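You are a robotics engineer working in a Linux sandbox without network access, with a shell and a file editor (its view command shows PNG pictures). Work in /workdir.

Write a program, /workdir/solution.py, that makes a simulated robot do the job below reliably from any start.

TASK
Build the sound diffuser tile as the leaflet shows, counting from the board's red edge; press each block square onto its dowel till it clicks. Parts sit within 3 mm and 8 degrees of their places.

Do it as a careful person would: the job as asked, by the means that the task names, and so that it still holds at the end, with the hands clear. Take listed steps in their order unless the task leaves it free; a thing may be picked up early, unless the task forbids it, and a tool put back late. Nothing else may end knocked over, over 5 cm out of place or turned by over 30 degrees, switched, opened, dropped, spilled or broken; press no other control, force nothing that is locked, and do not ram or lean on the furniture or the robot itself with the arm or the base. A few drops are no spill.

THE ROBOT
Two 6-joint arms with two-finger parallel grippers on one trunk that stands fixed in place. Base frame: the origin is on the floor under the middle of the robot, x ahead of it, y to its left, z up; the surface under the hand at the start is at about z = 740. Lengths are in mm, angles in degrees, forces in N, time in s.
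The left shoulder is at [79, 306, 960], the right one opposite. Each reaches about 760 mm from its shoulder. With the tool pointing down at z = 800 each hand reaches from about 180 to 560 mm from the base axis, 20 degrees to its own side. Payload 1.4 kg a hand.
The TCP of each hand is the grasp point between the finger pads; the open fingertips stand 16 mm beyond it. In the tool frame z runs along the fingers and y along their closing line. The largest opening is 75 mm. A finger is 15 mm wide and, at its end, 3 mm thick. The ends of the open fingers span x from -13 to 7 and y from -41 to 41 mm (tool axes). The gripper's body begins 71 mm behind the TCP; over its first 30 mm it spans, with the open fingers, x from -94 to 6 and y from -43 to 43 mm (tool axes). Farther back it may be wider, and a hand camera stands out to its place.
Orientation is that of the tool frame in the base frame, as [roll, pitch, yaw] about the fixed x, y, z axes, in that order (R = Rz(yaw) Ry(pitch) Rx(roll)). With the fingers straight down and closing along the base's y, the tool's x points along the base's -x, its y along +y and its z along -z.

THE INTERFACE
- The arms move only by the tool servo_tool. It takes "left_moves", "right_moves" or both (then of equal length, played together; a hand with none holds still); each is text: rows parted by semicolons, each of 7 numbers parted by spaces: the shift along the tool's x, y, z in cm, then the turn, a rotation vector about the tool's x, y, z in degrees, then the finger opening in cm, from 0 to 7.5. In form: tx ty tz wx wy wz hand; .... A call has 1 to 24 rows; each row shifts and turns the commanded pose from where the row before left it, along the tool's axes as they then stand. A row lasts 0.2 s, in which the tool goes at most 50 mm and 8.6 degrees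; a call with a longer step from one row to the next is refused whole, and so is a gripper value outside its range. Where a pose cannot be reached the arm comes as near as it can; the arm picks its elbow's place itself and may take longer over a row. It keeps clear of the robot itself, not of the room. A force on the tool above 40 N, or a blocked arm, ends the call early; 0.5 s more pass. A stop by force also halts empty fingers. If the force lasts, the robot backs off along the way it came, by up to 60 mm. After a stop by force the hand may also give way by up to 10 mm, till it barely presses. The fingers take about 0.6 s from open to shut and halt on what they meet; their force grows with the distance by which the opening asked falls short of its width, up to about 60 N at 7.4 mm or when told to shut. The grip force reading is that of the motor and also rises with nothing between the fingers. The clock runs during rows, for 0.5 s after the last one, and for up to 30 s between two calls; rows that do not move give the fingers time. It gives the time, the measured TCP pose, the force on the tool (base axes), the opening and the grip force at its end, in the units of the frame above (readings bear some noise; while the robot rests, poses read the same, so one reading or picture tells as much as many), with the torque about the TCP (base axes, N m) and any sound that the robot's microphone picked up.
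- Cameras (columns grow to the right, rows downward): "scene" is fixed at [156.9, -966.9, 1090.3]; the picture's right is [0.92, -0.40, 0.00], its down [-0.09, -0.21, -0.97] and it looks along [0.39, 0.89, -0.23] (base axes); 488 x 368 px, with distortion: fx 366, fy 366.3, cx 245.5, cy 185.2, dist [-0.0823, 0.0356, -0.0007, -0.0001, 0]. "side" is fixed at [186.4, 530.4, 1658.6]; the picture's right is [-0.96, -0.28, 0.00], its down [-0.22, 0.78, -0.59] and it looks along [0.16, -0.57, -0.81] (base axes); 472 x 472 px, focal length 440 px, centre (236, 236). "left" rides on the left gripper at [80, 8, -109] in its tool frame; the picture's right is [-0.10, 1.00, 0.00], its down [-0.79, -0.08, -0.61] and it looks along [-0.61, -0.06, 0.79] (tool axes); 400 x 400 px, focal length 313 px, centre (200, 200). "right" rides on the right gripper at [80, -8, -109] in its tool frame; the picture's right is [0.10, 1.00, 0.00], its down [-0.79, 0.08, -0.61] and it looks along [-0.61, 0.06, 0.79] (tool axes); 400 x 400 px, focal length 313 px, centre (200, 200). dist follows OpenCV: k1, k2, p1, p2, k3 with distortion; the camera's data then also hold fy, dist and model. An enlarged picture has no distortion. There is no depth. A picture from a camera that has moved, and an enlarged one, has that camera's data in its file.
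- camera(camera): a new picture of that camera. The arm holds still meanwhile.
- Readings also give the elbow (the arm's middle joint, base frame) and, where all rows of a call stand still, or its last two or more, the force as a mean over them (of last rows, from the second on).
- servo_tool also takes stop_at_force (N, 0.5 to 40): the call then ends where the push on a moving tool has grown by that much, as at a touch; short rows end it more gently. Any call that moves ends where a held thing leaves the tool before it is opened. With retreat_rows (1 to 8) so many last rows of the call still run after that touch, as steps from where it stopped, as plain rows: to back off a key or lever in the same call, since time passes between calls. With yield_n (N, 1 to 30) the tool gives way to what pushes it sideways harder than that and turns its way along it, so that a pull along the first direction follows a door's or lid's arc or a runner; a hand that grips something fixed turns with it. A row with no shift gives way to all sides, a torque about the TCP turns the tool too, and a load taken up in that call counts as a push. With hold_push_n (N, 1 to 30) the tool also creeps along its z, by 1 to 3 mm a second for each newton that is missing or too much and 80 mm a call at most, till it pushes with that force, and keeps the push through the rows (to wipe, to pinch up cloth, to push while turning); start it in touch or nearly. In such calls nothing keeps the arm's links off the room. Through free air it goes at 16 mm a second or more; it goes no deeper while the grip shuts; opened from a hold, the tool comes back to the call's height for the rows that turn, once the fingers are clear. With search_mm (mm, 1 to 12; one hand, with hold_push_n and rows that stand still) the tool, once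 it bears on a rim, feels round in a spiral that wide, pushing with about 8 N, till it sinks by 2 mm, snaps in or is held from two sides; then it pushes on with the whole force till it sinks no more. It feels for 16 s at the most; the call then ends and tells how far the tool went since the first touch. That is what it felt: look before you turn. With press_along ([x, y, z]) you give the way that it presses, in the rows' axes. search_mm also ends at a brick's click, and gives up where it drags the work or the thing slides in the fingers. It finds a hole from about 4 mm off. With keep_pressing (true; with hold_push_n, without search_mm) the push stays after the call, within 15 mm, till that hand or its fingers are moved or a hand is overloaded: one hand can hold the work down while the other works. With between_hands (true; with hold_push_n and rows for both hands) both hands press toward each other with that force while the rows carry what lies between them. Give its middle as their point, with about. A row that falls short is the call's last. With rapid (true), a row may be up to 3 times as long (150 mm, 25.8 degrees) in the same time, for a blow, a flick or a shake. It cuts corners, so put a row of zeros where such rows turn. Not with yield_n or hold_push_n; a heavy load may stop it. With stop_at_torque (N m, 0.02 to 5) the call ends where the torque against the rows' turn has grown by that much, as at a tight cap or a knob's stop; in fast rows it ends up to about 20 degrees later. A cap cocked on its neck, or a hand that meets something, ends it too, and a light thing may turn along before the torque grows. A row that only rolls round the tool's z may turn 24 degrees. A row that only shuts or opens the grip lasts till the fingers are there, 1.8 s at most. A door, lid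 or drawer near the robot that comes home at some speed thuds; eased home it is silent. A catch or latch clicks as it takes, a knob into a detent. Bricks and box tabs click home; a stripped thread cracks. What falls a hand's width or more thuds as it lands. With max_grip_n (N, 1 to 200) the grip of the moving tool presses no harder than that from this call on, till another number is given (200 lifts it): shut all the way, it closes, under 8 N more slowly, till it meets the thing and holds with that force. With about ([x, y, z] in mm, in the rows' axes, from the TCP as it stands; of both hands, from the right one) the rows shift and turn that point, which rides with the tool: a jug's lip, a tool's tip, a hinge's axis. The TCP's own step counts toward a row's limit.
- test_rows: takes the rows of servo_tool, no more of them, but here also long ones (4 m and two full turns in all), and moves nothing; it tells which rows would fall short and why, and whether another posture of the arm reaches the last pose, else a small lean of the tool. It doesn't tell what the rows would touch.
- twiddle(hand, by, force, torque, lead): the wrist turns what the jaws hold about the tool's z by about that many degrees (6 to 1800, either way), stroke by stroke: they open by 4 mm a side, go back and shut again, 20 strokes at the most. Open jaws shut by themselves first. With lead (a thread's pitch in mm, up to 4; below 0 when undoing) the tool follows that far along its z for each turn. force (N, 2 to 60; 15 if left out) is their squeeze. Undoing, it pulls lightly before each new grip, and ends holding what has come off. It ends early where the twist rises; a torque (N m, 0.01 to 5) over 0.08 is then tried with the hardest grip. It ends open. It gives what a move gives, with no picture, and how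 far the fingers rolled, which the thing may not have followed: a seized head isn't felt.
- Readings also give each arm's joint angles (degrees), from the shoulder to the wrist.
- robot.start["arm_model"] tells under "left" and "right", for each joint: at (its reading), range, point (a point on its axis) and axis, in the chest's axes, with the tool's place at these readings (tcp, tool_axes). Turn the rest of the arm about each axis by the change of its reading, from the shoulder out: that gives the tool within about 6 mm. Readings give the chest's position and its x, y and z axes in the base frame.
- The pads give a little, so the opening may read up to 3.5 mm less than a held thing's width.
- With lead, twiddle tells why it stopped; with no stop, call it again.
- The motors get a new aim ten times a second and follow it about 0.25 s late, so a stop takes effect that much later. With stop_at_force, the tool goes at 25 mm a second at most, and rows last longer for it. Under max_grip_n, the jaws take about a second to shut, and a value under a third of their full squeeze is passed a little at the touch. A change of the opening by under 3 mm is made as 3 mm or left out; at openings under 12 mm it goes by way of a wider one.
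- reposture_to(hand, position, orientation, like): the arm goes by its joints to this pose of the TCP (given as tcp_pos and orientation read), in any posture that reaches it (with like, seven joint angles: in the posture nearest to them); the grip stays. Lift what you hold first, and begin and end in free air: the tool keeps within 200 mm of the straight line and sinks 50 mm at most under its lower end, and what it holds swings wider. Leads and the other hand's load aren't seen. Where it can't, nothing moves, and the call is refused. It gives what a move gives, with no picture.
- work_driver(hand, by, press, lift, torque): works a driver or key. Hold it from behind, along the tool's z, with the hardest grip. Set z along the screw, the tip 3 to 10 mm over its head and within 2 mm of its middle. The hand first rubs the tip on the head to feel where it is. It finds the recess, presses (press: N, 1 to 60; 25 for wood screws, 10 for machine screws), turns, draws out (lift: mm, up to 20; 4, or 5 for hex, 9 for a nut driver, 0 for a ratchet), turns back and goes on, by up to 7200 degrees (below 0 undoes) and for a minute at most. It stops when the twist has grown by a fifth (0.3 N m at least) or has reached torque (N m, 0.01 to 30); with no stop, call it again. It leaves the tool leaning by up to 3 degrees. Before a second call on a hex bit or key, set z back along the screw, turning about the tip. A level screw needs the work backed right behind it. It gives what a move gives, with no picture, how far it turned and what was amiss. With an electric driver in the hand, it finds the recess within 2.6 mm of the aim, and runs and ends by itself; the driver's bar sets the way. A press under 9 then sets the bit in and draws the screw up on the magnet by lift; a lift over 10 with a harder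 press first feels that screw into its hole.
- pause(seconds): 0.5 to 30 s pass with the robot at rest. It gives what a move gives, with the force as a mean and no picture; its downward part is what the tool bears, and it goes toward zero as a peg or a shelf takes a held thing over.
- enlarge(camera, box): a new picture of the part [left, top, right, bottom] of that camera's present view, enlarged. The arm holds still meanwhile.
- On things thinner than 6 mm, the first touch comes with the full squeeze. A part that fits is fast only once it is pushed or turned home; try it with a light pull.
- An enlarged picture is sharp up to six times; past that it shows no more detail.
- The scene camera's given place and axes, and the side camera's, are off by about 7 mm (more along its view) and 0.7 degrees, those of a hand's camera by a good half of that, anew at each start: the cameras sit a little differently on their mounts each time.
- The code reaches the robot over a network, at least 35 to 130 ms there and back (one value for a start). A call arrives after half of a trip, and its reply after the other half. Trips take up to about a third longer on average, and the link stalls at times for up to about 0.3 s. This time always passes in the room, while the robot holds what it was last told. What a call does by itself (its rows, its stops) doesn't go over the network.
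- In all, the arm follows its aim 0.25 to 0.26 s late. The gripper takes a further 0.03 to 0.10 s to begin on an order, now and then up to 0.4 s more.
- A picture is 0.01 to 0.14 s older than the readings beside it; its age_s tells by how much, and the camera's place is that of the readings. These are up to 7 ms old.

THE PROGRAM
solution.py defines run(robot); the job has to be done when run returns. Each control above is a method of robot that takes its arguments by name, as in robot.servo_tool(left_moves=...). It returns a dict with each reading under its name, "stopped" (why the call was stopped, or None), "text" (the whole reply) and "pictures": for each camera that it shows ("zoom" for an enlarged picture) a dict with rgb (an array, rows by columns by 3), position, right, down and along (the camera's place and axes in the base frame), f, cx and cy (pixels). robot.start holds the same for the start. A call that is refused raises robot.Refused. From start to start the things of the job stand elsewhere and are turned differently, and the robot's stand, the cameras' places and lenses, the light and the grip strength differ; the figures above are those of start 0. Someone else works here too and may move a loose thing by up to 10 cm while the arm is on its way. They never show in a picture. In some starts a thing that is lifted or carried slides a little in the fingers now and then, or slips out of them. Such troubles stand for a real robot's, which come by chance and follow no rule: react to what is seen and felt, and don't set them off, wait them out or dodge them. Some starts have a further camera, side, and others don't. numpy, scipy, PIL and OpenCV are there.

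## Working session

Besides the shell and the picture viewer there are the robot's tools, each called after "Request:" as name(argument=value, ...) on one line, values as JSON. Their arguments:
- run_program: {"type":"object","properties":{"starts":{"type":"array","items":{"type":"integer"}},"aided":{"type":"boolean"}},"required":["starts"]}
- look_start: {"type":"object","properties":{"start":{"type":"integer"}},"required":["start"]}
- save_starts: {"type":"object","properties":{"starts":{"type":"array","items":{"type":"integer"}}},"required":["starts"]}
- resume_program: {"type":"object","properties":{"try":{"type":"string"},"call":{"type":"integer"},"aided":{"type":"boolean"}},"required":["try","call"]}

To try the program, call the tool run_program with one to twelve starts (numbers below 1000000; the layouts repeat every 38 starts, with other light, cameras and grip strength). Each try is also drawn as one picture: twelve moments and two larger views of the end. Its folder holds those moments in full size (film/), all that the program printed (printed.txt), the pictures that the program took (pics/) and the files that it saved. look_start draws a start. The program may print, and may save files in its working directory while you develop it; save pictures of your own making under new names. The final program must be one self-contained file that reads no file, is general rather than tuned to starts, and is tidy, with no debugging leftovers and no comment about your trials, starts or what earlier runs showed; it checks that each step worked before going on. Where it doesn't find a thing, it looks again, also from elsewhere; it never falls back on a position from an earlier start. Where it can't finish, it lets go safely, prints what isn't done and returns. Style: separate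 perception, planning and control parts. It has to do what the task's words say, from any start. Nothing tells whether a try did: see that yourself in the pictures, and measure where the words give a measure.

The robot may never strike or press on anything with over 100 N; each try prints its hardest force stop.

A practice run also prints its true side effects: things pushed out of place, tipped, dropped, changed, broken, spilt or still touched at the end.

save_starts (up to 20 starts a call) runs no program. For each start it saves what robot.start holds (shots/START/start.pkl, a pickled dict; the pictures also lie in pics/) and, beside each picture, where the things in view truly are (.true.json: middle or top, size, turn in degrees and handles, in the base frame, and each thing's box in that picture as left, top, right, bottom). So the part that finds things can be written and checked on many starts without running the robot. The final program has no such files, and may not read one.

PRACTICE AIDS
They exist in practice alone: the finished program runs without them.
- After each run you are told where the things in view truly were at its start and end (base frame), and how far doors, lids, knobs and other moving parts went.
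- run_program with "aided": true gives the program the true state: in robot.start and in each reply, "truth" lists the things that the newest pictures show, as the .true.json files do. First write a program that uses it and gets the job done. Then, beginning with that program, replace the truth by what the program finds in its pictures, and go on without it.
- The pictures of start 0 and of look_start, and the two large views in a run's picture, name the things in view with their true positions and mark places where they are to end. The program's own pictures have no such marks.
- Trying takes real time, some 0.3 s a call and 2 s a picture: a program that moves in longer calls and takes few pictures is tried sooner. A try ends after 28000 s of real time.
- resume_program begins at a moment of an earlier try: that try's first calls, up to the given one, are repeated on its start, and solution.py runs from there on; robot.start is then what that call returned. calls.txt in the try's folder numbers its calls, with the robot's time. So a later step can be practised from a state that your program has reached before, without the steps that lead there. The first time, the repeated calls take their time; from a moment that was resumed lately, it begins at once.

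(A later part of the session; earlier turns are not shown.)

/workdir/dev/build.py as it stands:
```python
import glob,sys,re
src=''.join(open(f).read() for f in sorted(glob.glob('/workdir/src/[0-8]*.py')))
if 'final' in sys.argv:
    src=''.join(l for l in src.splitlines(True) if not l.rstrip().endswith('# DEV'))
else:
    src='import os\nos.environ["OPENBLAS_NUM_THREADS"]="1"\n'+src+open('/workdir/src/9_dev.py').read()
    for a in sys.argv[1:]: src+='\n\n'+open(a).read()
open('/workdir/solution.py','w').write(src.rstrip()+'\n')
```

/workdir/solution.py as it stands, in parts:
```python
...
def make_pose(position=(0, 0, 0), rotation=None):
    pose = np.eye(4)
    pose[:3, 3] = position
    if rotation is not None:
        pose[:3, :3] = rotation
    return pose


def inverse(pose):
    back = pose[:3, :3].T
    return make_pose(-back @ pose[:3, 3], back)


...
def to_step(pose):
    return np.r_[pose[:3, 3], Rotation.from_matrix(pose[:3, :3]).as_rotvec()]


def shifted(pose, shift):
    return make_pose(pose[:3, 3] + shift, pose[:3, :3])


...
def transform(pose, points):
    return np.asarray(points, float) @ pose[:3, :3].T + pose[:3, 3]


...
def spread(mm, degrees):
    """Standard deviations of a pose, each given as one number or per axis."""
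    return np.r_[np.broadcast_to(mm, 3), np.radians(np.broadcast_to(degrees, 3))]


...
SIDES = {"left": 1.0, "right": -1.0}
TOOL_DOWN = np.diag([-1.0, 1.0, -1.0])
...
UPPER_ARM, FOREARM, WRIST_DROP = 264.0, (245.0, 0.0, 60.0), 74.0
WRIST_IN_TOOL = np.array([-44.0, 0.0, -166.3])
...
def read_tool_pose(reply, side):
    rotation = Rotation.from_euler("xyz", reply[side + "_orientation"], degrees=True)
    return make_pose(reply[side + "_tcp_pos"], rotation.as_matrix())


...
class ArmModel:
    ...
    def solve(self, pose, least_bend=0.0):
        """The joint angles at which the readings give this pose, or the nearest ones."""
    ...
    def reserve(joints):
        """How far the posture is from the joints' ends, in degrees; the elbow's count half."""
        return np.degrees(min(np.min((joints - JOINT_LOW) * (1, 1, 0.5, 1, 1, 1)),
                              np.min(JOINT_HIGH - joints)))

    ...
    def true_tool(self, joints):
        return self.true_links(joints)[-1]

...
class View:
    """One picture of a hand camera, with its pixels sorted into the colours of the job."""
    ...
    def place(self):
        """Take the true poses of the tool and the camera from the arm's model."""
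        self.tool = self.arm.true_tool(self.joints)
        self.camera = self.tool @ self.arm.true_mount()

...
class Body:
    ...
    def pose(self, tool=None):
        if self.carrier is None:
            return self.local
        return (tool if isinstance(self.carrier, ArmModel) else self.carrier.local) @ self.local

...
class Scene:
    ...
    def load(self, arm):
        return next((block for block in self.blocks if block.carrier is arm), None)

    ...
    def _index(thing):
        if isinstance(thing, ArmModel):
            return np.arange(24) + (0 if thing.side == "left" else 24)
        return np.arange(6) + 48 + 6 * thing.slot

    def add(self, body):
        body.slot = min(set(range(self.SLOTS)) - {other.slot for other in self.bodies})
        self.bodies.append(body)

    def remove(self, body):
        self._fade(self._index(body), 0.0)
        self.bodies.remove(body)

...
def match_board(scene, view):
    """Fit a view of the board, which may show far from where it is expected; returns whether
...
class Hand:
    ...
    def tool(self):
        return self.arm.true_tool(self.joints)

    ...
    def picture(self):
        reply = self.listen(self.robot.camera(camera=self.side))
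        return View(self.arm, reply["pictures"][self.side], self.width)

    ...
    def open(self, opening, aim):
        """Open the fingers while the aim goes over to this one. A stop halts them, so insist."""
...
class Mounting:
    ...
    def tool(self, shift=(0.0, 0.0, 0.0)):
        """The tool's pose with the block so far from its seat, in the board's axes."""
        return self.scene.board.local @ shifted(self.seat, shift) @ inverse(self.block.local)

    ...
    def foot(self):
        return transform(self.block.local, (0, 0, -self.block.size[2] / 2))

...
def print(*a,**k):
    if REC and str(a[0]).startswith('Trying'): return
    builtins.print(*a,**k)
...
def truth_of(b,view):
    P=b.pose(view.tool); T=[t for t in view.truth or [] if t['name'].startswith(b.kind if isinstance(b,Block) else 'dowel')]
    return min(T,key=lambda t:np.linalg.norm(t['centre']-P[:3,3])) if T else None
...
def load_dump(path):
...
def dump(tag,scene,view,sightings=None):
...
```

View /workdir/view/a.png

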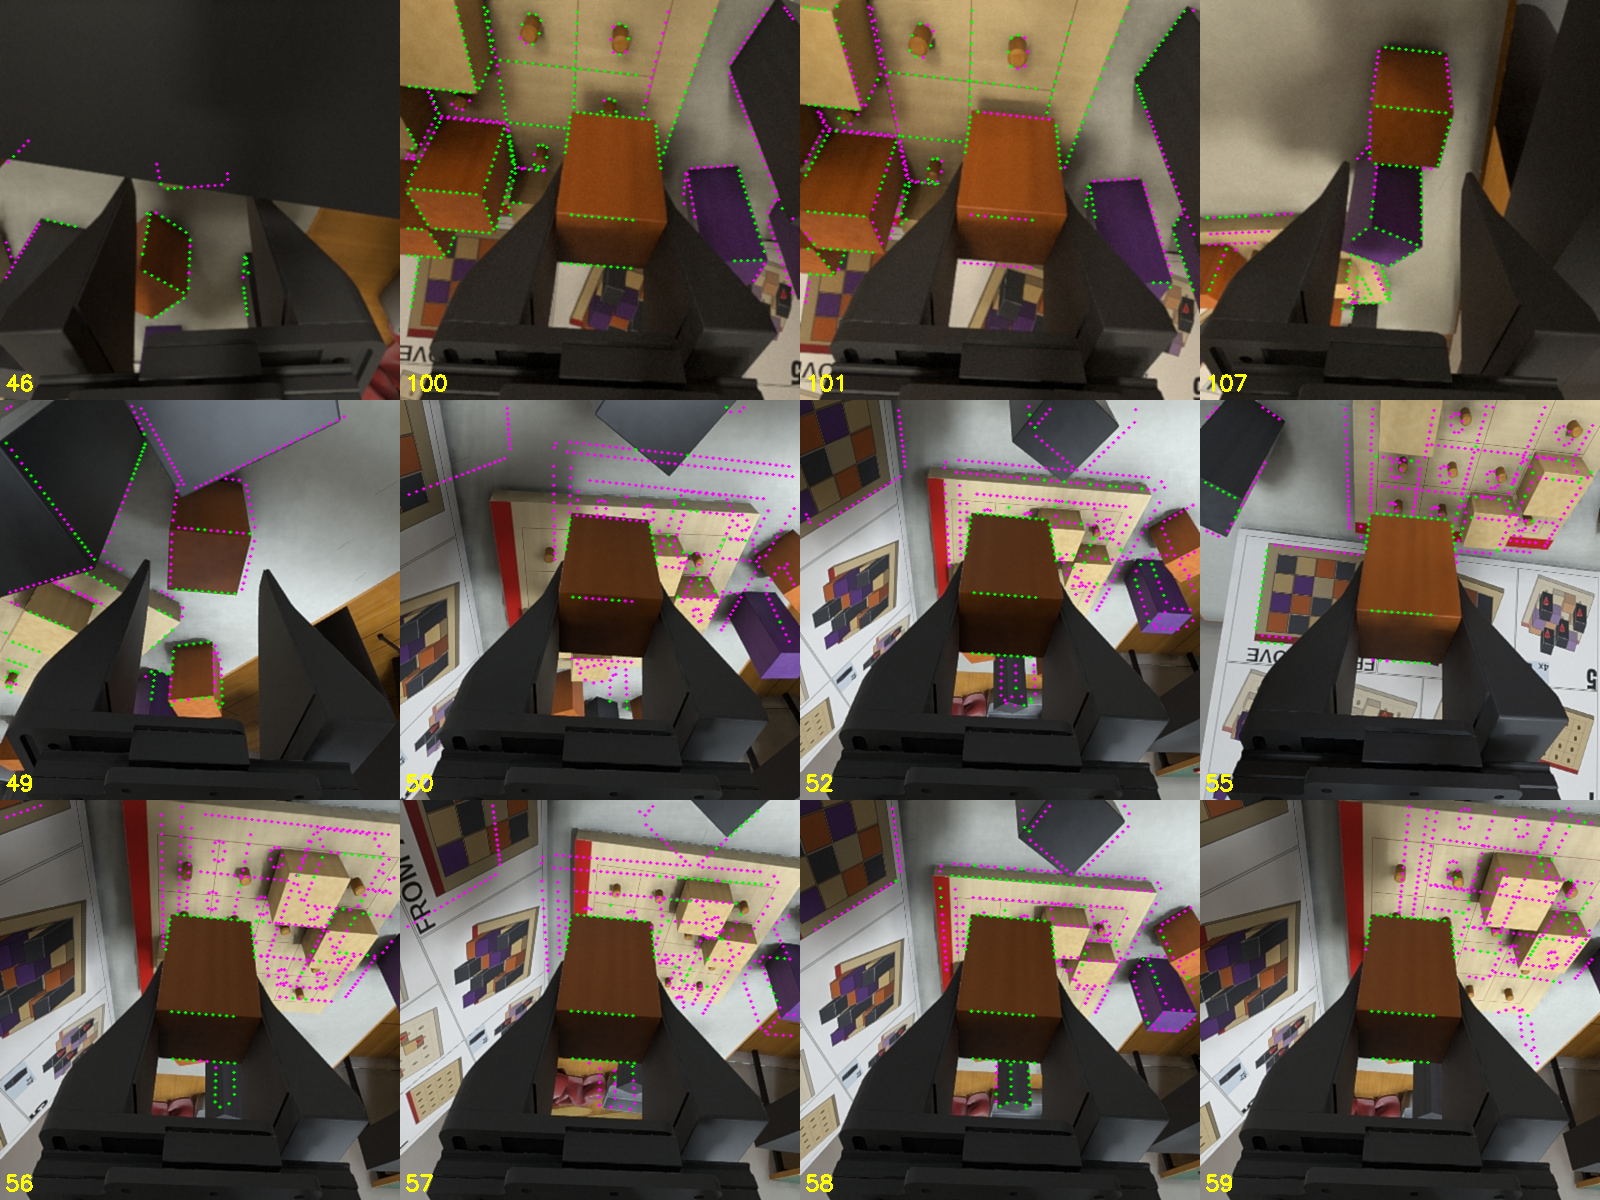

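```bash
cd /workdir; cat > dev/j.py <<'EOF'
# per picture: joint offsets implied by the board's true place
import sys,glob; sys.path.insert(0,'/workdir')
import solution as S
from solution import *
S.log=lambda *a:0
run,side=sys.argv[1:3]; k0,k1=map(int,sys.argv[3:5])
fs=sorted(glob.glob('/workdir/runs/%s/dump/*'%run)); ref,_=load_dump([f for f in fs if 'survey' in f][-1])
print({k:(np.degrees(a.errors[:6]),a.errors[6:9],np.degrees(a.errors[9:12]),a.errors[12:15],np.degrees(a.errors[15:18])) for k,a in ref.arms.items()})
for f in fs:
    k=int(f.split('/')[-1][:3])
    if not k0<=k<=k1: continue
    sc,v=load_dump(f)
    if v.arm.side!=side: continue
    for b in list(sc.bodies):
        if b.carrier is None and b is not sc.board: sc.remove(b)
    v.arm.errors=ref.arms[side].errors.copy(); v.arm.errors[18:]=0; sc.board.local=ref.board.local
    sc.covariance*=0; i=sc._index(v.arm)[:6]; sc.covariance[i,i]=np.radians(4)**2
    e0=v.arm.errors.copy(); v.place(); T0=v.tool
    ok=match_board(sc,v)
    d=v.arm.errors-e0
    if ok: print(k,'q',np.degrees(v.joints),'d',np.degrees(d[:6]+d[18:]),'tool',(v.tool-T0)[:3,3],'age',v.picture.get('age_s'))
    else: print(k,'q',np.degrees(v.joints))
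EOF
python3 dev/j.py 030_start17 right 0 70
```

```text
{'left': (array([-0.5,  0.5,  0.6,  1.3,  0.3, -2.8]), array([-12.8,  -0.5,   1.6]), array([-0. , -0.8, -0.5]), array([2.9, 1. , 2.6]), array([-0.4,  0.3, -0. ])), 'right': (array([-0.8,  1. , -1.1, 10.8,  2.5,  1.8]), array([ 9.3, -8.4, -7.1]), array([-0. ,  0.2, -0.1]), array([ 0.8, -3.6,  0.9]), array([-0.1,  0.2,  0.1]))}
1 q [ 23.   39.8 -33.7 -36.2 -10.2 -22.6]
7 q [ 44.3  21.7 -21.1 -12.6  -4.7 -21.1] d [ 0.1  0.  -0.1 -0.2 -0.1 -0.2] tool [0.8 1.2 0.2] age 0.075
8 q [ 47.3  38.4 -35.  -20.7  -9.5 -49.1] d [-0.1  0.4 -0.9  0.4 -0.1 -0. ] tool [1.5 0.3 0.8] age 0.063
9 q [ 43.8  52.7 -45.9 -20.   -9.7 -70.5] d [ 0.2 -0.4  1.3 -0.4 -0.2 -0.1] tool [-2.9 -0.8 -2.1] age 0.066
10 q [ 41.2  41.6 -30.8 -29.2  -0.9  10.3] d [ 0.2 -0.2  0.4 -0.1 -0.2 -0. ] tool [-1.  0. -0.] age 0.084
11 q [ 49.9  21.    8.8 -60.6 -16.4 -35.3] d [-0.3 -0.2  0.4 -0.3  0.3  0.1] tool [ 0.5 -1.8 -0.6] age 0.083
12 q [ 30.2  23.6  -6.7 -54.8 -16.4 -27.3]
13 q [ 38.4  35.8 -25.8 -45.8 -20.2 -35.4]
14 q [  5.7  39.7 -41.7 -23.9  -3.3  -3.9]
15 q [ 18.8  37.1 -41.6 -16.6  -2.6  -4.3] d [ 0.5 -1.2  2.3 -1.3 -0.8 -0.7] tool [-2.5  1.2 -1.1] age 0.089
16 q [  2.8  29.1 -30.1 -14.1  -2.2  -3.6]
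17 q [ 22.1  11.4  -6.4 -16.   -2.5  -5. ] d [ 0.7 -0.5  0.5 -0.8 -0.5 -0.8] tool [-0.1  2.9 -0.3] age 0.083
18 q [  9.5 -10.6  17.  -16.2  -2.6  -5.8] d [ 0.7  0.3 -0.6  0.1 -0.1 -0.7] tool [1.3 2.9 1.4] age 0.076
19 q [ 50.8  12.6  -7.5 -15.8  -2.9  -5.6] d [-0.1 -0.1  0.1 -0.4  0.1 -0.1] tool [ 1.   0.7 -0.1] age 0.064
31 q [ 63.3  53.1 -46.1 -16.7   3.2  94.4]
32 q [ 61.2  59.  -37.9 -27.6  19.6  97.9]
33 q [ 35.6  42.8 -30.5 -34.7  16.3  53.1] d [ 0.1 -0.6  1.1 -0.5 -0.3 -0. ] tool [-1.5 -1.  -0.4] age 0.089
34 q [ 46.5  60.3 -56.1 -31.8 -17.7 -44.4] d [-0.1 -4.5  9.1 -4.5 -0.1  0. ] tool [-4.8 -7.2 -2.4] age 0.074
35 q [ 46.9  61.4 -46.3 -43.1 -18.1 -44.6] d [-0.1 -1.5  2.9 -1.4  0.   0.2] tool [-2.1 -3.2 -0.3] age 0.082
36 q [ 46.9  61.8 -42.1 -46.4 -18.5 -44.9] d [-0.1 -1.   2.  -1.  -0.   0.2] tool [-1.4 -2.6 -0.1] age 0.064
37 q [  1.6 -12.1  44.4 -43.6  12.1  82.1]
38 q [ 13.   -0.3  53.2 -68.5  11.8  69.7]
39 q [ 42.2  24.5   0.  -46.6 -11.8 -41.2] d [-0.3 -0.1 -0.1 -0.1  0.2  0.3] tool [ 1.9 -1.1  1. ] age 0.076
40 q [ 36.6  33.4 -14.7 -38.4   8.9  52.2] d [ 0.1 -0.2  0.   0.  -0.3  0. ] tool [ 0.2 -0.3  1.3] age 0.077
41 q [ 36.   38.8  -1.3 -57.6  10.1  52.5] d [-0.3 -0.5  0.3  0.1 -0.5  0.1] tool [ 0.9 -3.5  2.1] age 0.076
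42 q [   9.7    8.3   23.8  -40.6   -9.7 -105.8]
43 q [   3.6   13.2   37.8  -60.3  -10.7 -100.2]
44 q [ 42.8  30.2  -9.8 -36.2   3.1  46.1] d [-0.2  0.1 -0.3  0.2 -0.4  0.2] tool [ 2.  -1.3  1.2] age 0.093
45 q [ 45.7  38.  -22.5 -31.2   3.2  43.9] d [-0.2  0.1 -0.4  0.3 -0.4  0.3] tool [ 2.3 -1.5  0.9] age 0.071
46 q [ 46.3  41.8 -11.4 -45.8   3.   43.4] d [-0.5 -0.  -0.3  0.4 -0.   0.6] tool [ 2.8 -2.9  1.4] age 0.076
47 q [ 46.   42.9  -8.5 -50.    3.6  43.8] d [-0.1 -0.  -0.3  0.5 -0.1  0.4] tool [ 1.2 -1.1  1.5] age 0.072
48 q [ 22.2  15.7  11.9 -36.2   5.3 100.3] d [ 0.7 -0.1 -0.4 -0.  -0.7 -0.5] tool [1.2 2.5 2.5] age 0.094
49 q [ 27.5  22.3  23.  -55.    5.4  95. ]
50 q [ 29.8  52.6 -48.1 -20.3   4.6  59.8] d [-0.  -0.   8.5 -1.2 -0.1  0.2] tool [-23.9 -13.7 -34.9] age 0.063
51 q [ 48.1  17.6 -17.7 -22.2  -7.4 -24.8] d [-0.1 -0.1 -4.6 -0.4 -0.3  0.4] tool [11.9  9.9 21.5] age 0.066
52 q [ 22.5  42.1 -35.  -22.9  12.1  66.4] d [ 0.6 -0.2  1.6 -0.  -0.7 -0.1] tool [-6.7  0.4 -5.7] age 0.088
53 q [  1.1  -9.7  39.1 -40.9  12.5  87.9]
54 q [ 12.7   1.9  49.1 -64.9  12.4  75.4]
55 q [ 35.7  35.9 -22.2 -37.1 -10.6 -34.7] d [ 0.1 -0.  -0.1 -0.1 -0.4  0.1] tool [0.8 0.2 0.7] age 0.082
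56 q [ 30.8  55.9 -51.8 -23.8  10.9  57.7] d [ 0.5 -4.2 10.6 -4.3 -0.8 -0.1] tool [-15.5  -6.8 -12.4] age 0.073
57 q [ 23.9  44.9 -36.4 -24.1  12.   64.7] d [ 0.6 -2.8 -0.8 -1.9 -1.  -0.2] tool [10.7  6.5 25.9] age 0.086
58 q [ 22.7  42.8 -35.5 -22.3  11.7  65.9] d [ 0.8 -0.2  0.3  0.1 -1.  -0.4] tool [-2.7  2.8  0.6] age 0.094
59 q [ 30.5  55.  -55.9 -25.1  10.8  57.9] d [ 0.1 -4.  15.5 -4.5 -0.7 -0. ] tool [-28.1 -16.9 -38.5] age 0.084
60 q [ 24.1  46.6 -36.5 -24.1  11.6  64.6] d [ 0.6 -3.1 -2.4 -1.9 -1.  -0.2] tool [16.3  9.3 35.6] age 0.094
61 q [ 22.5  42.7 -35.2 -21.9  12.2  65.7] d [ 0.7 -0.3  0.2  0.1 -1.  -0.3] tool [-2.   2.3  1.6] age 0.071
62 q [ 30.1  55.6 -51.8 -24.3  11.2  57.9] d [ 0.2 -2.9 10.4 -2.8 -0.7 -0.1] tool [-20.8 -12.3 -22.5] age 0.09
63 q [ 23.8  46.3 -38.8 -23.3  11.8  64.3] d [ 0.6 -3.   1.1 -2.5 -1.  -0.3] tool [ 6.3  5.2 18.8] age 0.064
64 q [ 22.7  43.7 -37.  -21.1  11.8  65.8] d [ 0.8 -0.3  0.8 -0.  -0.9 -0.3] tool [-4.1  2.  -1.4] age 0.073
65 q [ 30.1  55.5 -54.3 -25.2  11.   58. ] d [ 0.2 -3.8 13.4 -3.9 -0.7 -0.1] tool [-24.8 -14.6 -29.8] age 0.076
66 q [ -4.5  -5.9  30.3 -30.4  12.6 103.9]
```

```bash
cd /workdir; sed -n '163,172p;186,198p' runs/030_start17/calls.txt | cut -c1-260; ls exp dev; ls runs/030_start17/pics | head -5
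```

```text
163 337.8 s servo_tool
164 339.8 s servo_tool
165 339.9 s camera
166 343.6 s servo_tool
167 343.6 s camera
168 348.8 s servo_tool
169 348.9 s camera
170 353.0 s servo_tool
171 353.1 s camera
172 358.1 s servo_tool
186 390.1 s camera
187 394.1 s servo_tool
188 394.1 s camera
189 395.6 s servo_tool
190 396.4 s servo_tool
191 397.8 s servo_tool
192 397.9 s camera
193 401.4 s servo_tool
194 401.4 s camera
195 406.5 s servo_tool
196 406.5 s camera
197 408.8 s servo_tool
198 408.8 s camera
dev:
__pycache__
build.py
cal0.pkl
cal1.py
cal2.py
cal3.py
crop.py
ed.py
feat.py
fing.py
fit0.py
h.py
h2.py
j.py
kin.py
l.sh
lab.py
lay.py
leaf.py
mont.py
plat.py
rep.py
show.py
show1.py
summ.py
t1.py
t2.py
t3.py
t4.py
t5.py
t6.py
t7.py
t8.py
t9.py
tile.py

exp:
common.py
e1.py
e2.py
e3.py
e4.py
e5.py
e6.py
e7.py
e8.py
e9.py
000_left.json
000_left.png
000_right.json
000_right.png
000_scene.json
```

```bash
cd /workdir; cat > exp/e10.py <<'EOF'
def run(robot):
    def show(tag,r):
        T=[t for t in r.get('truth') or [] if t['centre'][2]>820 and 'orange' in t['name']]
        builtins.print(tag,r.get('clock'),r.get('right_tcp_pos'),r.get('right_orientation'),r.get('right_joint angles'),r.get('right_contact_force'),[(t['centre'],t['tilt']) for t in T], (r.get('pictures') or {}).get('right',{}).get('position'))
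    show('start',robot.start)
    for i in range(8): show('cam',robot.camera(camera='right'))
    for i in range(3):
        show('pause',robot.pause(seconds=1.0)); show('cam',robot.camera(camera='right'))
EOF
python3 dev/build.py exp/e10.py
```

```text
(no output)
```

Request:
resume_program(try="030_start17", call=164, aided=true)

```text
start 17: the program ran to its end; ended at 345 s after 14 calls; force stops 0; side effects: df orange is still touched; picture: runs/031_start17/film.png
truly, at the start (base frame, mm): dowel board middle [468.0, 11.0, 756.0], turned -88.0 degrees; purple block middle [314.0, 22.0, 780.0], turned 90.0 degrees; beige block middle [559.0, 277.0, 755.0], turned -57.0 degrees; grey block middle [485.0, -171.0, 792.0], turned -121.0 degrees; orange block middle [408.0, -169.0, 767.0], turned 124.0 degrees; beige block middle [385.0, -272.0, 755.0], turned 175.0 degrees; grey block middle [455.0, 231.0, 792.0], turned -119.0 degrees; orange block middle [509.0, 164.0, 767.0], turned 116.0 degrees; purple block middle [531.0, -320.0, 780.0], turned 170.0 degrees; orange block middle [385.0, 219.0, 767.0], turned 48.0 degrees; purple block middle [660.0, 281.0, 780.0], turned -47.0 degrees; beige block middle [319.0, -254.0, 755.0], turned -95.0 degrees; grey block middle [463.0, -237.0, 792.0], turned -114.0 degrees; orange block middle [315.0, -44.0, 767.0], turned 142.0 degrees; beige block middle [315.0, 129.0, 755.0], turned -20.0 degrees; grey block middle [347.0, 288.0, 792.0], turned 0.0 degrees
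truly, at the end (base frame, mm): dowel board middle [467.0, 10.0, 756.0], turned -89.0 degrees; purple block middle [314.0, 22.0, 780.0], turned 90.0 degrees; beige block middle [526.0, 32.0, 775.0], turned 1.0 degrees; grey block middle [485.0, -171.0, 792.0], turned -121.0 degrees; orange block middle [525.0, -86.0, 893.0], turned 91.0 degrees; beige block middle [407.0, -11.0, 775.0], turned 1.0 degrees; grey block middle [455.0, 231.0, 792.0], turned -119.0 degrees; orange block middle [509.0, 164.0, 767.0], turned 116.0 degrees; purple block middle [531.0, -320.0, 780.0], turned 170.0 degrees; orange block middle [385.0, 219.0, 767.0], turned 48.0 degrees; purple block middle [660.0, 281.0, 780.0], turned -47.0 degrees; beige block middle [448.0, -50.0, 775.0], turned -89.0 degrees; grey block middle [463.0, -237.0, 792.0], turned -114.0 degrees; orange block middle [315.0, -44.0, 767.0], turned 142.0 degrees; beige block middle [485.0, 71.0, 775.0], turned -179.0 degrees; grey block middle [347.0, 288.0, 792.0], turned 0.0 degrees
start 339.8 [526.3, -62.0, 922.9] [-168.4, 11.8, -88.5] [29.7, 52.4, 0.0, 42.0, 69.8, 85.4, -59.9] [-8.3, -4.9, -3.8] [([499.0, -99.0, 858.0], 6)] None
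cam None None None None None [([499.0, -99.0, 858.0], 6)] [ 514.3 -162.4 1011.2]
cam None None None None None [([500.0, -99.0, 858.0], 6)] [ 515.1 -161.8 1009.5]
cam None None None None None [([501.0, -98.0, 860.0], 5)] [ 515.7 -161.5 1009.2]
cam None None None None None [([502.0, -98.0, 862.0], 5)] [ 515.8 -161.4 1009.5]
cam None None None None None [([504.0, -97.0, 864.0], 4)] [ 515.9 -161.3 1009.8]
cam None None None None None [([507.0, -95.0, 867.0], 3)] [ 517.1 -161.4 1011.3]
cam None None None None None [([509.0, -94.0, 870.0], 3)] [ 518.  -160.9 1012.8]
cam None None None None None [([510.0, -94.0, 870.0], 2)] [ 517.5 -160.8 1012.1]
pause 342.0 [530.7, -59.1, 922.5] [-167.4, 12.3, -88.3] [29.7, 52.5, 0.0, 42.1, 68.5, 85.3, -59.9] [-9.3, -5.1, -3.5] [([525.0, -86.0, 892.0], 3)] None
cam None None None None None [([525.0, -86.0, 892.0], 3)] [ 517.2 -160.4 1010.7]
pause 343.6 [530.8, -59.0, 922.6] [-167.4, 12.3, -88.3] [29.7, 52.5, 0.0, 42.0, 68.5, 85.4, -59.9] [-8.5, -4.7, -4.2] [([525.0, -86.0, 893.0], 3)] None
cam None None None None None [([525.0, -86.0, 893.0], 3)] [ 517.2 -160.3 1010.8]
pause 345.3 [530.8, -58.9, 922.6] [-167.3, 12.3, -88.3] [29.7, 52.5, 0.0, 42.0, 68.5, 85.4, -59.9] [-7.8, -5.3, -3.5] [([525.0, -86.0, 893.0], 3)] None
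cam None None None None None [([525.0, -86.0, 893.0], 3)] [ 517.3 -160.2 1010.8]
```

```bash
cd /workdir; python3 dev/build.py; cat > dev/k.py <<'EOF'
import sys,glob; sys.path.insert(0,'/workdir')
import solution as S
from solution import *
A={'left':[],'right':[]}; seen=set()
for run in sorted(glob.glob('runs/02[89]*')+glob.glob('runs/030*'),reverse=True):
    fs=sorted(glob.glob(run+'/dump/*before*')); s=int(run.split('start')[1])
    if not fs or s%38 in seen: continue
    seen.add(s%38)
    sc,v=load_dump(fs[min(14,len(fs)-1)])
    T=[t for f in fs[10:16] for t in pickle.load(open(f,'rb'))['truth'] if 'board' in t['name']][-1]
    G=make_pose((*T['centre'][:2],750),sc.board.local[:3,:3])@inverse(sc.board.local)
    st=pickle.load(open(f'shots/{s%38}/start.pkl','rb')); out=[]
    for k,a in sc.arms.items():
        R=read_tool_pose(st,k); A[k].append((a,G,R)); out+= [k[0],np.degrees(a.errors[3:6]),a.errors[6:9]+G[:3,3],'start',(G@a.true_tool(a.solve(R))-R)[:3,3]]
    print(s,G[:2,3],*out)
pickle.dump(A,open('/tmp/A.pkl','wb'))
for k,L in A.items():
    res=[]
    for x,y,z in itertools.product((200,300,400,500),(-100,0,100,200,300,400,500),(800,900,1000)):
        R=make_pose((x,y*SIDES[k],z),TOOL_DOWN)
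        if L[0][0].reserve(L[0][0].solve(R))<0: continue
        E=np.array([(G@a.true_tool(a.solve(R))-R)[:3,3] for a,G,_ in L]); res.append((np.sqrt((E**2).sum(1).mean()),R[:3,3],E.mean(0),E.std(0)))
    for r in sorted(res,key=lambda r:r[0])[:4]: print(k,'%.1f'%r[0],*r[1:])
EOF
python3 dev/k.py
```

```text
42 [-0.4  5.5] l [-3.2 -1.   1.1] [-4.3  8.1  7.8] start [5.3 6.2 2.1] r [ 1.8 -0.  -1.1] [ 4.6  2.5 -0. ] start [-2.   7.5  0.8]
40 [-1.5  2.8] l [ 0.2 -0.9 -3.3] [ 5.2 -1.   3.7] start [1.6 1.4 1.6] r [-3.   0.2  2.1] [-11.    0.4   5. ] start [-0.9  4.5  1.5]
37 [3.  5.4] l [ 0.4 -1.8  2.5] [3.8 8.4 2.2] start [6.1 2.  1.2] r [ 1.3 -0.9  1.9] [5.9 3.4 2.8] start [ 0.4 -4.5  1.2]
36 [-1.2 -2.6] l [ 1.   0.4 -3.1] [ 5.6 -3.7  2.1] start [-0.8  4.5  0.8] r [-2.9 -0.1 -3.8] [-9.1 -4.   3.3] start [-1.   4.7  1.6]
35 [-1.6 -0.8] l [-0.3  0.6 -0.6] [ 2.9 -0.5  4.2] start [2.  1.9 1.8] r [-1.6  0.2  0.9] [ 1.2 -0.4  6. ] start [ 2.1 -0.6  1.2]
34 [-10.2   0.8] l [-2.3  0.9  0.4] [-9.2  0.4  2.7] start [-1.8  7.4  2.3] r [-2.8  0.3  1.4] [-7.9  0.   5.5] start [-0.2 -5.8  1.2]
33 [5.1 5.1] l [ 1.1 -0.5  2.3] [7.6 5.3 2.2] start [3.3 0.1 3.1] r [ 0.3 -2.1  2.4] [4.7 4.2 6.4] start [ 0.1 -0.9  3.6]
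32 [-0.1  3.4] l [-3.8  0.7  0.4] [-10.1   4.4   7.3] start [ 4.1 10.6  4.3] r [ 2.3  0.3 -1.3] [9.1 2.3 1.1] start [-1.  -1.5  2.2]
31 [-7.3  1.1] l [-1.3  0.7  2. ] [-2.9  1.2  3.2] start [ 0.8 -0.6  0.9] r [-3.2 -1.3  1.5] [-13.8   1.6   3.8] start [-1.5  5.4  1.5]
27 [-7.8 -0.4] l [-1.2  1.4  0.2] [-2.2 -1.6  3.9] start [ 1.  -0.3  0.9] r [-3.3 -1.1 -0.4] [-8.8 -0.6  6.9] start [2.1 2.4 2.1]
17 [24.7  3.9] l [ 1.4  0.3 -2.9] [11.3  3.4  1.6] start [2.4 5.  0.7] r [10.7  2.5  1.8] [33.8 -4.1 -7. ] start [ -0.6 -23.    3.7]
16 [1.6 4. ] l [-1.7 -1.2  1.4] [-1.1  5.5  4.6] start [0.2 0.1 0.2] r [ 1.1 -1.3  1.1] [7.6 3.3 2.5] start [ 1.8 -3.6  0.9]
30 [-5.9 -4.5] l [-3.6  2.4  0.3] [-15.1  -1.8   5.3] start [-7.3 12.2  1.6] r [-0.9  2.  -2.8] [ 1.7 -6.5  3.1] start [ 3.5 -0.5  0.1]
29 [-2.2 -0.1] l [-0.4 -0.5  0.3] [2.3 2.2 3.5] start [0.  2.9 2.1] r [-1.9  1.7  0.5] [-4.5 -2.   4.5] start [-0.6  2.8  1.1]
28 [ 6.2 -2.5] l [-1.   1.7 -2.4] [-6.2 -5.6  1. ] start [-6.8  2.2  1.6] r [2.9 0.9 1. ] [17.1 -4.1  1.1] start [  3.8 -11.3   0.3]
26 [ 0.8 -1.9] l [ 0.3  0.7 -0.1] [-1.1 -3.   2.2] start [-2.3 -0.3  1.5] r [-2.  -0.6 -0.8] [-5.5 -2.9  2.2] start [-0.8  3.3  1.2]
24 [-7.9 -1.2] l [-0.2 -1.6 -1.8] [-1.2 -0.7  2.2] start [-1.  -0.1  2.7] r [-5.4  0.5  0.2] [-19.2  -2.1   7.5] start [0.5 5.  0.8]
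22 [-9.1  9. ] l [-3.5 -1.8  2.1] [-13.3  10.1   4.1] start [4.1 8.3 4. ] r [-2.5 -0.4  4.1] [-7.1  6.6  6.1] start [-0.1  2.1  1.9]
21 [ 4.4 -2.5] l [ 1.4  1.6 -3.2] [ 4.9 -3.6  0.7] start [-3.7 -1.3  1.2] r [-1.2  0.9 -0.5] [-1.1 -5.4 -2.5] start [ 2.2  0.2 -3.2]
20 [-0.6  0.8] l [ 1.7 -0.9  0.3] [6.2 2.4 2.3] start [0.9 6.5 2. ] r [-2.   1.5  1.7] [-7.9  0.5  3.4] start [-3.2  5.2  1.2]
18 [ 5.6 -0.2] l [ 1.1 -0.8  0.2] [12.4  0.5  5. ] start [4.5 8.7 0.2] r [0.1 1.2 1.3] [1.8 0.6 2.3] start [-0.2  0.3  1.4]
99 [ 0.2 -0.8] l [ 1.5 -1.2 -3.2] [ 6.5 -1.   3.7] start [-0.3 -3.5  0.8] r [-2.2  0.9  3.9] [-7.  -1.   2.6] start [-2.1  2.1  0.3]
91 [5.6 0.3] l [ 2.2 -0.7  1. ] [13.6  2.   1. ] start [3.5 7.4 2.6] r [-1.2  1.3  2.4] [-1.4  1.5  4.3] start [0.7 0.2 1.4]
89 [ 1.5 -2.6] l [ 0.8  1.7 -0.7] [ 2.5 -2.6  2. ] start [ 0.7  4.9 -0.5] r [-1.6  1.6 -0.6] [-1.8 -5.3  2.7] start [-1.8  2.4  0.5]
86 [-5.7  7.7] l [-2.3 -1.7  4.3] [-4.8  9.9  5.2] start [ 0.1 -2.8  1.9] r [0.6 0.1 0.8] [2.7 3.8 0.6] start [-1.1 -0.4 -1.2]
84 [9.8 2. ] l [ 1.9 -1.2 -1.2] [11.7  3.3  2.1] start [ 5.1 -2.   2.8] r [ 3.8  0.5 -1.4] [14.7  0.2  1.9] start [-0.6 -3.7  3.5]
79 [15.5  2.6] l [ 1.6 -0.9  0.5] [12.3  4.3  2.2] start [ 3.5  7.4 -0.4] r [ 3.7 -1.9 -1. ] [14.3  3.2  0.2] start [-1.6 -3.3  2.4]
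77 [4.2 2.6] l [ 2.8 -2.   1.3] [15.5  4.8 -0.2] start [ 1.6 10.9 -0.7] r [-1.9 -1.5  1.5] [-4.9  1.6  3.9] start [ 0.7 -1.4  0.7]
76 [ 4.5 -1.5] l [-0.7  2.1 -2.4] [-2.8 -1.3  1.7] start [0.3 5.5 4.9] r [2.3 0.7 2.5] [10.3 -0.3  1.8] start [ 3.8  5.5 -0.4]
left 4.1 [ 300.  200. 1000.] [0.9 1.6 2. ] [1.6 2.4 0.9]
left 4.3 [ 300.  300. 1000.] [1.  1.6 2.4] [2.5 1.5 0.9]
left 4.3 [300. 300. 900.] [0.5 1.7 2.5] [2.4 1.4 0.9]
left 4.3 [400. 200. 900.] [0.7 2.2 2.3] [1.7 2.1 1. ]
right 3.4 [ 400. -300.  900.] [-0.2 -0.6  2. ] [2.  1.1 1.3]
right 3.4 [ 300. -300. 1000.] [ 0.2 -0.3  1.9] [2.1 1.3 1.5]
right 3.4 [ 400. -300. 1000.] [ 0.4 -0.5  2. ] [2.2 1.  1.3]
right 3.5 [ 300. -300.  900.] [-0.4 -0.5  2. ] [2.  1.3 1.4]
```

```bash
cd /workdir; cat > /tmp/t.py <<'EOF'
import sys,glob; sys.path.insert(0,'/workdir')
from solution import *
for k in (8,9,31,32,33,34,35,36,50,52,56,57,58):
    sc,v=load_dump(glob.glob('runs/030_start17/dump/%03d*'%k)[0]); a=v.arm; T=shifted(v.tool,(24.5,4,0))
    wrist = transform(T, WRIST_IN_TOOL) - a.foot[:3, 3]; q=a.solve(T); pitch=q[1:4].sum()
    out = np.hypot(wrist[0], wrist[1]) - 20 + WRIST_DROP * np.sin(pitch); up = wrist[2] + WRIST_DROP * np.cos(pitch)
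    L=sc.load(a)
    print(k,np.degrees(v.joints),np.degrees(q),'reach %.1f'%np.hypot(out,up),L and (L.pose(T)[:3,3],truth_of(L,v) and truth_of(L,v)['centre']))
EOF
python3 /tmp/t.py; cat dev/plat.py | head -30
```

```text
8 [ 47.3  38.4 -35.  -20.7  -9.5 -49.1] [ 42.9  46.5 -46.6  -7.1  -6.6 -43.8] reach 499.1 None
9 [ 43.8  52.7 -45.9 -20.   -9.7 -70.5] [ 40.   70.  -76.2   4.1  -6.9 -65.6] reach 516.9 None
31 [ 63.3  53.1 -46.1 -16.7   3.2  94.4] [ 58.7  60.8 -58.2  -1.5   5.8  99.8] reach 509.9 None
32 [ 61.2  59.  -37.9 -27.6  19.6  97.9] [ 56.6  67.  -50.7 -10.6  21.3 103.5] reach 503.5 None
33 [ 35.6  42.8 -30.5 -34.7  16.3  53.1] [ 31.9  53.6 -47.1 -17.1  18.8  57.6] reach 499.6 (array([478.1, -13.4, 890.8]), [475.0, -11.0, 892.0])
34 [ 46.5  60.3 -56.1 -31.8 -17.7 -44.4] [ 42.7  72.3 -76.2 -13.3 -14.4 -39.6] reach 526.1 (array([488. ,  70. , 865.4]), [481.0, 64.0, 864.0])
35 [ 46.9  61.4 -46.3 -43.1 -18.1 -44.6] [ 43.1  78.1 -76.2 -19.1 -14.7 -39.9] reach 517.9 (array([489.8,  75.9, 812.3]), [487.0, 76.0, 815.0])
36 [ 46.9  61.8 -42.1 -46.4 -18.5 -44.9] [ 43.1  74.5 -64.3 -26.8 -15.1 -40.2] reach 513.4 (array([487.7,  73.4, 791.5]), [484.0, 71.0, 792.0])
50 [ 29.8  52.6 -48.1 -20.3   4.6  59.8] [ 26.6  68.8 -76.2   2.5   7.3  63.8] reach 525.5 (array([525.5, -84.6, 896.6]), [499.0, -99.0, 858.0])
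52 [ 22.5  42.1 -35.  -22.9  12.1  66.4] [ 19.7  56.  -57.5  -3.2  14.7  70.1] reach 509.4 (array([ 517.9, -128.8,  916.6]), [512.0, -130.0, 913.0])
56 [ 30.8  55.9 -51.8 -23.8  10.9  57.7] [ 27.6  70.2 -76.2  -2.7  13.3  61.7] reach 529.1 (array([533.4, -47. , 885.3]), [516.0, -53.0, 874.0])
57 [ 23.9  44.9 -36.4 -24.1  12.   64.7] [ 20.9  59.4 -60.5  -3.4  14.4  68.5] reach 511.4 (array([ 520.9, -116.4,  904.5]), [532.0, -110.0, 927.0])
58 [ 22.7  42.8 -35.5 -22.3  11.7  65.9] [ 19.8  56.5 -58.1  -2.6  14.3  69.6] reach 509.8 (array([ 516.4, -129. ,  917.1]), [513.0, -129.0, 917.0])
import sys,pickle,cv2; sys.path.insert(0,'dev')
from kin import *
ims=[]
lo,hi=np.array([-90,-450,822]),np.array([160,450,892])
for s in (0,1,5,7):
    p=pickle.load(open(f'shots/{s}/start.pkl','rb'))['pictures']['side']; C=read_cam(p); im=(255*(p['rgb'][...,::-1]/255)**.6).astype(np.uint8).copy()
    V=np.array([[x,y,z] for x in(lo[0],hi[0]) for y in(lo[1],hi[1]) for z in (lo[2],hi[2])]); q=(V-C[:3,3])@C[:3,:3]; uv=(q[:,:2]/q[:,2:]*p['f']+236).astype(int)
    for i in range(8):
        for j in (1,2,4):
            if not i&j: cv2.line(im,tuple(map(int,uv[i])),tuple(map(int,uv[i|j])),(0,255,0))
    ims.append(im)
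top=np.hstack(ims)
O=pickle.load(open('dev/cal0.pkl','rb'))
D=pickle.load(open('runs/008_start0/log.pkl','rb'))['log']
a=[o for o in O if o['s']==0 and o['h']=='right']
f=lambda x:cv2.resize((255*(x[...,::-1]/255)**.5).astype(np.uint8)[130:],None,fx=2.36,fy=2.36,interpolation=cv2.INTER_CUBIC)
bot=np.hstack([f(np.mean([o['rgb'] for o in a],0)),f(np.mean([e['pic']['rgb'] for e in D if e['r']['right_grip_width']<40],0))])
cv2.imwrite('view/a.png',np.vstack([top,bot]))
```

```bash
cd /workdir; ls runs/031_start17/pics | grep right.png | tail -14 | tr '\n' ' '; cat > /tmp/t.py <<'EOF'
import sys,glob,json; sys.path.insert(0,'/workdir')
import solution as S
from solution import *
S.log=lambda *a:0
fs=sorted(glob.glob('runs/031_start17/pics/*right.png'))[-14:]
for f in fs[::2]+fs[-1:]:
    sc,v=load_dump(glob.glob('runs/030_start17/dump/050*')[0]); a=v.arm
    p=json.load(open(f[:-3]+'json')); p['rgb']=cv2.imread(f)[...,::-1]; v=View(a,p,v.opening)
    for b in list(sc.bodies):
        if b.carrier is None and b is not sc.board and b is not sc.leaflet: sc.remove(b)
    sc.covariance*=0; i=sc._index(a)[6:12]; sc.covariance[i,i]=spread(50,5)**2; T0=v.tool
    ok=match_board(sc,v); T=shifted(v.tool,(24.5,4,0))
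    wrist = transform(T, WRIST_IN_TOOL) - a.foot[:3, 3]; q=a.solve(T); pitch=q[1:4].sum()
    out = np.hypot(wrist[0], wrist[1]) - 20 + WRIST_DROP * np.sin(pitch); up = wrist[2] + WRIST_DROP * np.cos(pitch)
    print(f[-14:],ok,np.degrees(v.joints),np.degrees(q),'reach %.1f'%np.hypot(out,up),(v.tool-T0)[:3,3],np.degrees(to_step(v.tool@inverse(T0))[3:]))
EOF
python3 /tmp/t.py
```

```text
195_right.png 196_right.png 197_right.png 198_right.png 199_right.png 200_right.png 201_right.png 202_right.png 204_right.png 206_right.png 208_right.png /195_right.png True [ 29.8  52.6 -48.2 -20.3   4.6  59.8] [ 27.   68.2 -67.    1.2   6.2  63.5] reach 514.6 [-26.4 -13.4 -35.1] [-4.3  6.   0. ]
/197_right.png True [ 29.8  52.6 -47.8 -21.1   4.6  59.8] [ 26.9  67.5 -65.8   0.4   6.4  63.6] reach 514.1 [-27.8 -14.8 -32.7] [-4.2  6.2  0. ]
/199_right.png True [ 29.8  52.6 -47.9 -21.2   4.6  59.8] [ 27.2  71.  -73.7   4.2   5.8  63.2] reach 516.1 [-26.  -12.8 -29.7] [-4.6  5.7 -0.1]
/201_right.png True [ 29.7  52.7 -48.9 -21.2   4.6  59.9] [ 27.1  71.6 -76.2   4.7   5.9  63.4] reach 517.5 [-24.1 -11.5 -27.8] [-4.2  5.2  0. ]
/204_right.png True [ 29.8  52.8 -48.5 -21.2   4.6  59.8] [ 26.4  68.7 -76.2   1.2   7.1  63.7] reach 516.8 [-5.8 -6.3 -2.2] [-0.1 -0.3 -0.3]
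/208_right.png True [ 29.8  52.8 -48.6 -21.2   4.6  59.8] [ 26.6  68.7 -76.2   1.3   6.8  63.7] reach 517.7 [-5.8 -5.3 -1.9] [-0.4 -0.4 -0.2]
/208_right.png True [ 29.8  52.8 -48.6 -21.2   4.6  59.8] [ 26.6  68.7 -76.2   1.3   6.8  63.7] reach 517.7 [-5.8 -5.3 -1.9] [-0.4 -0.4 -0.2]
```

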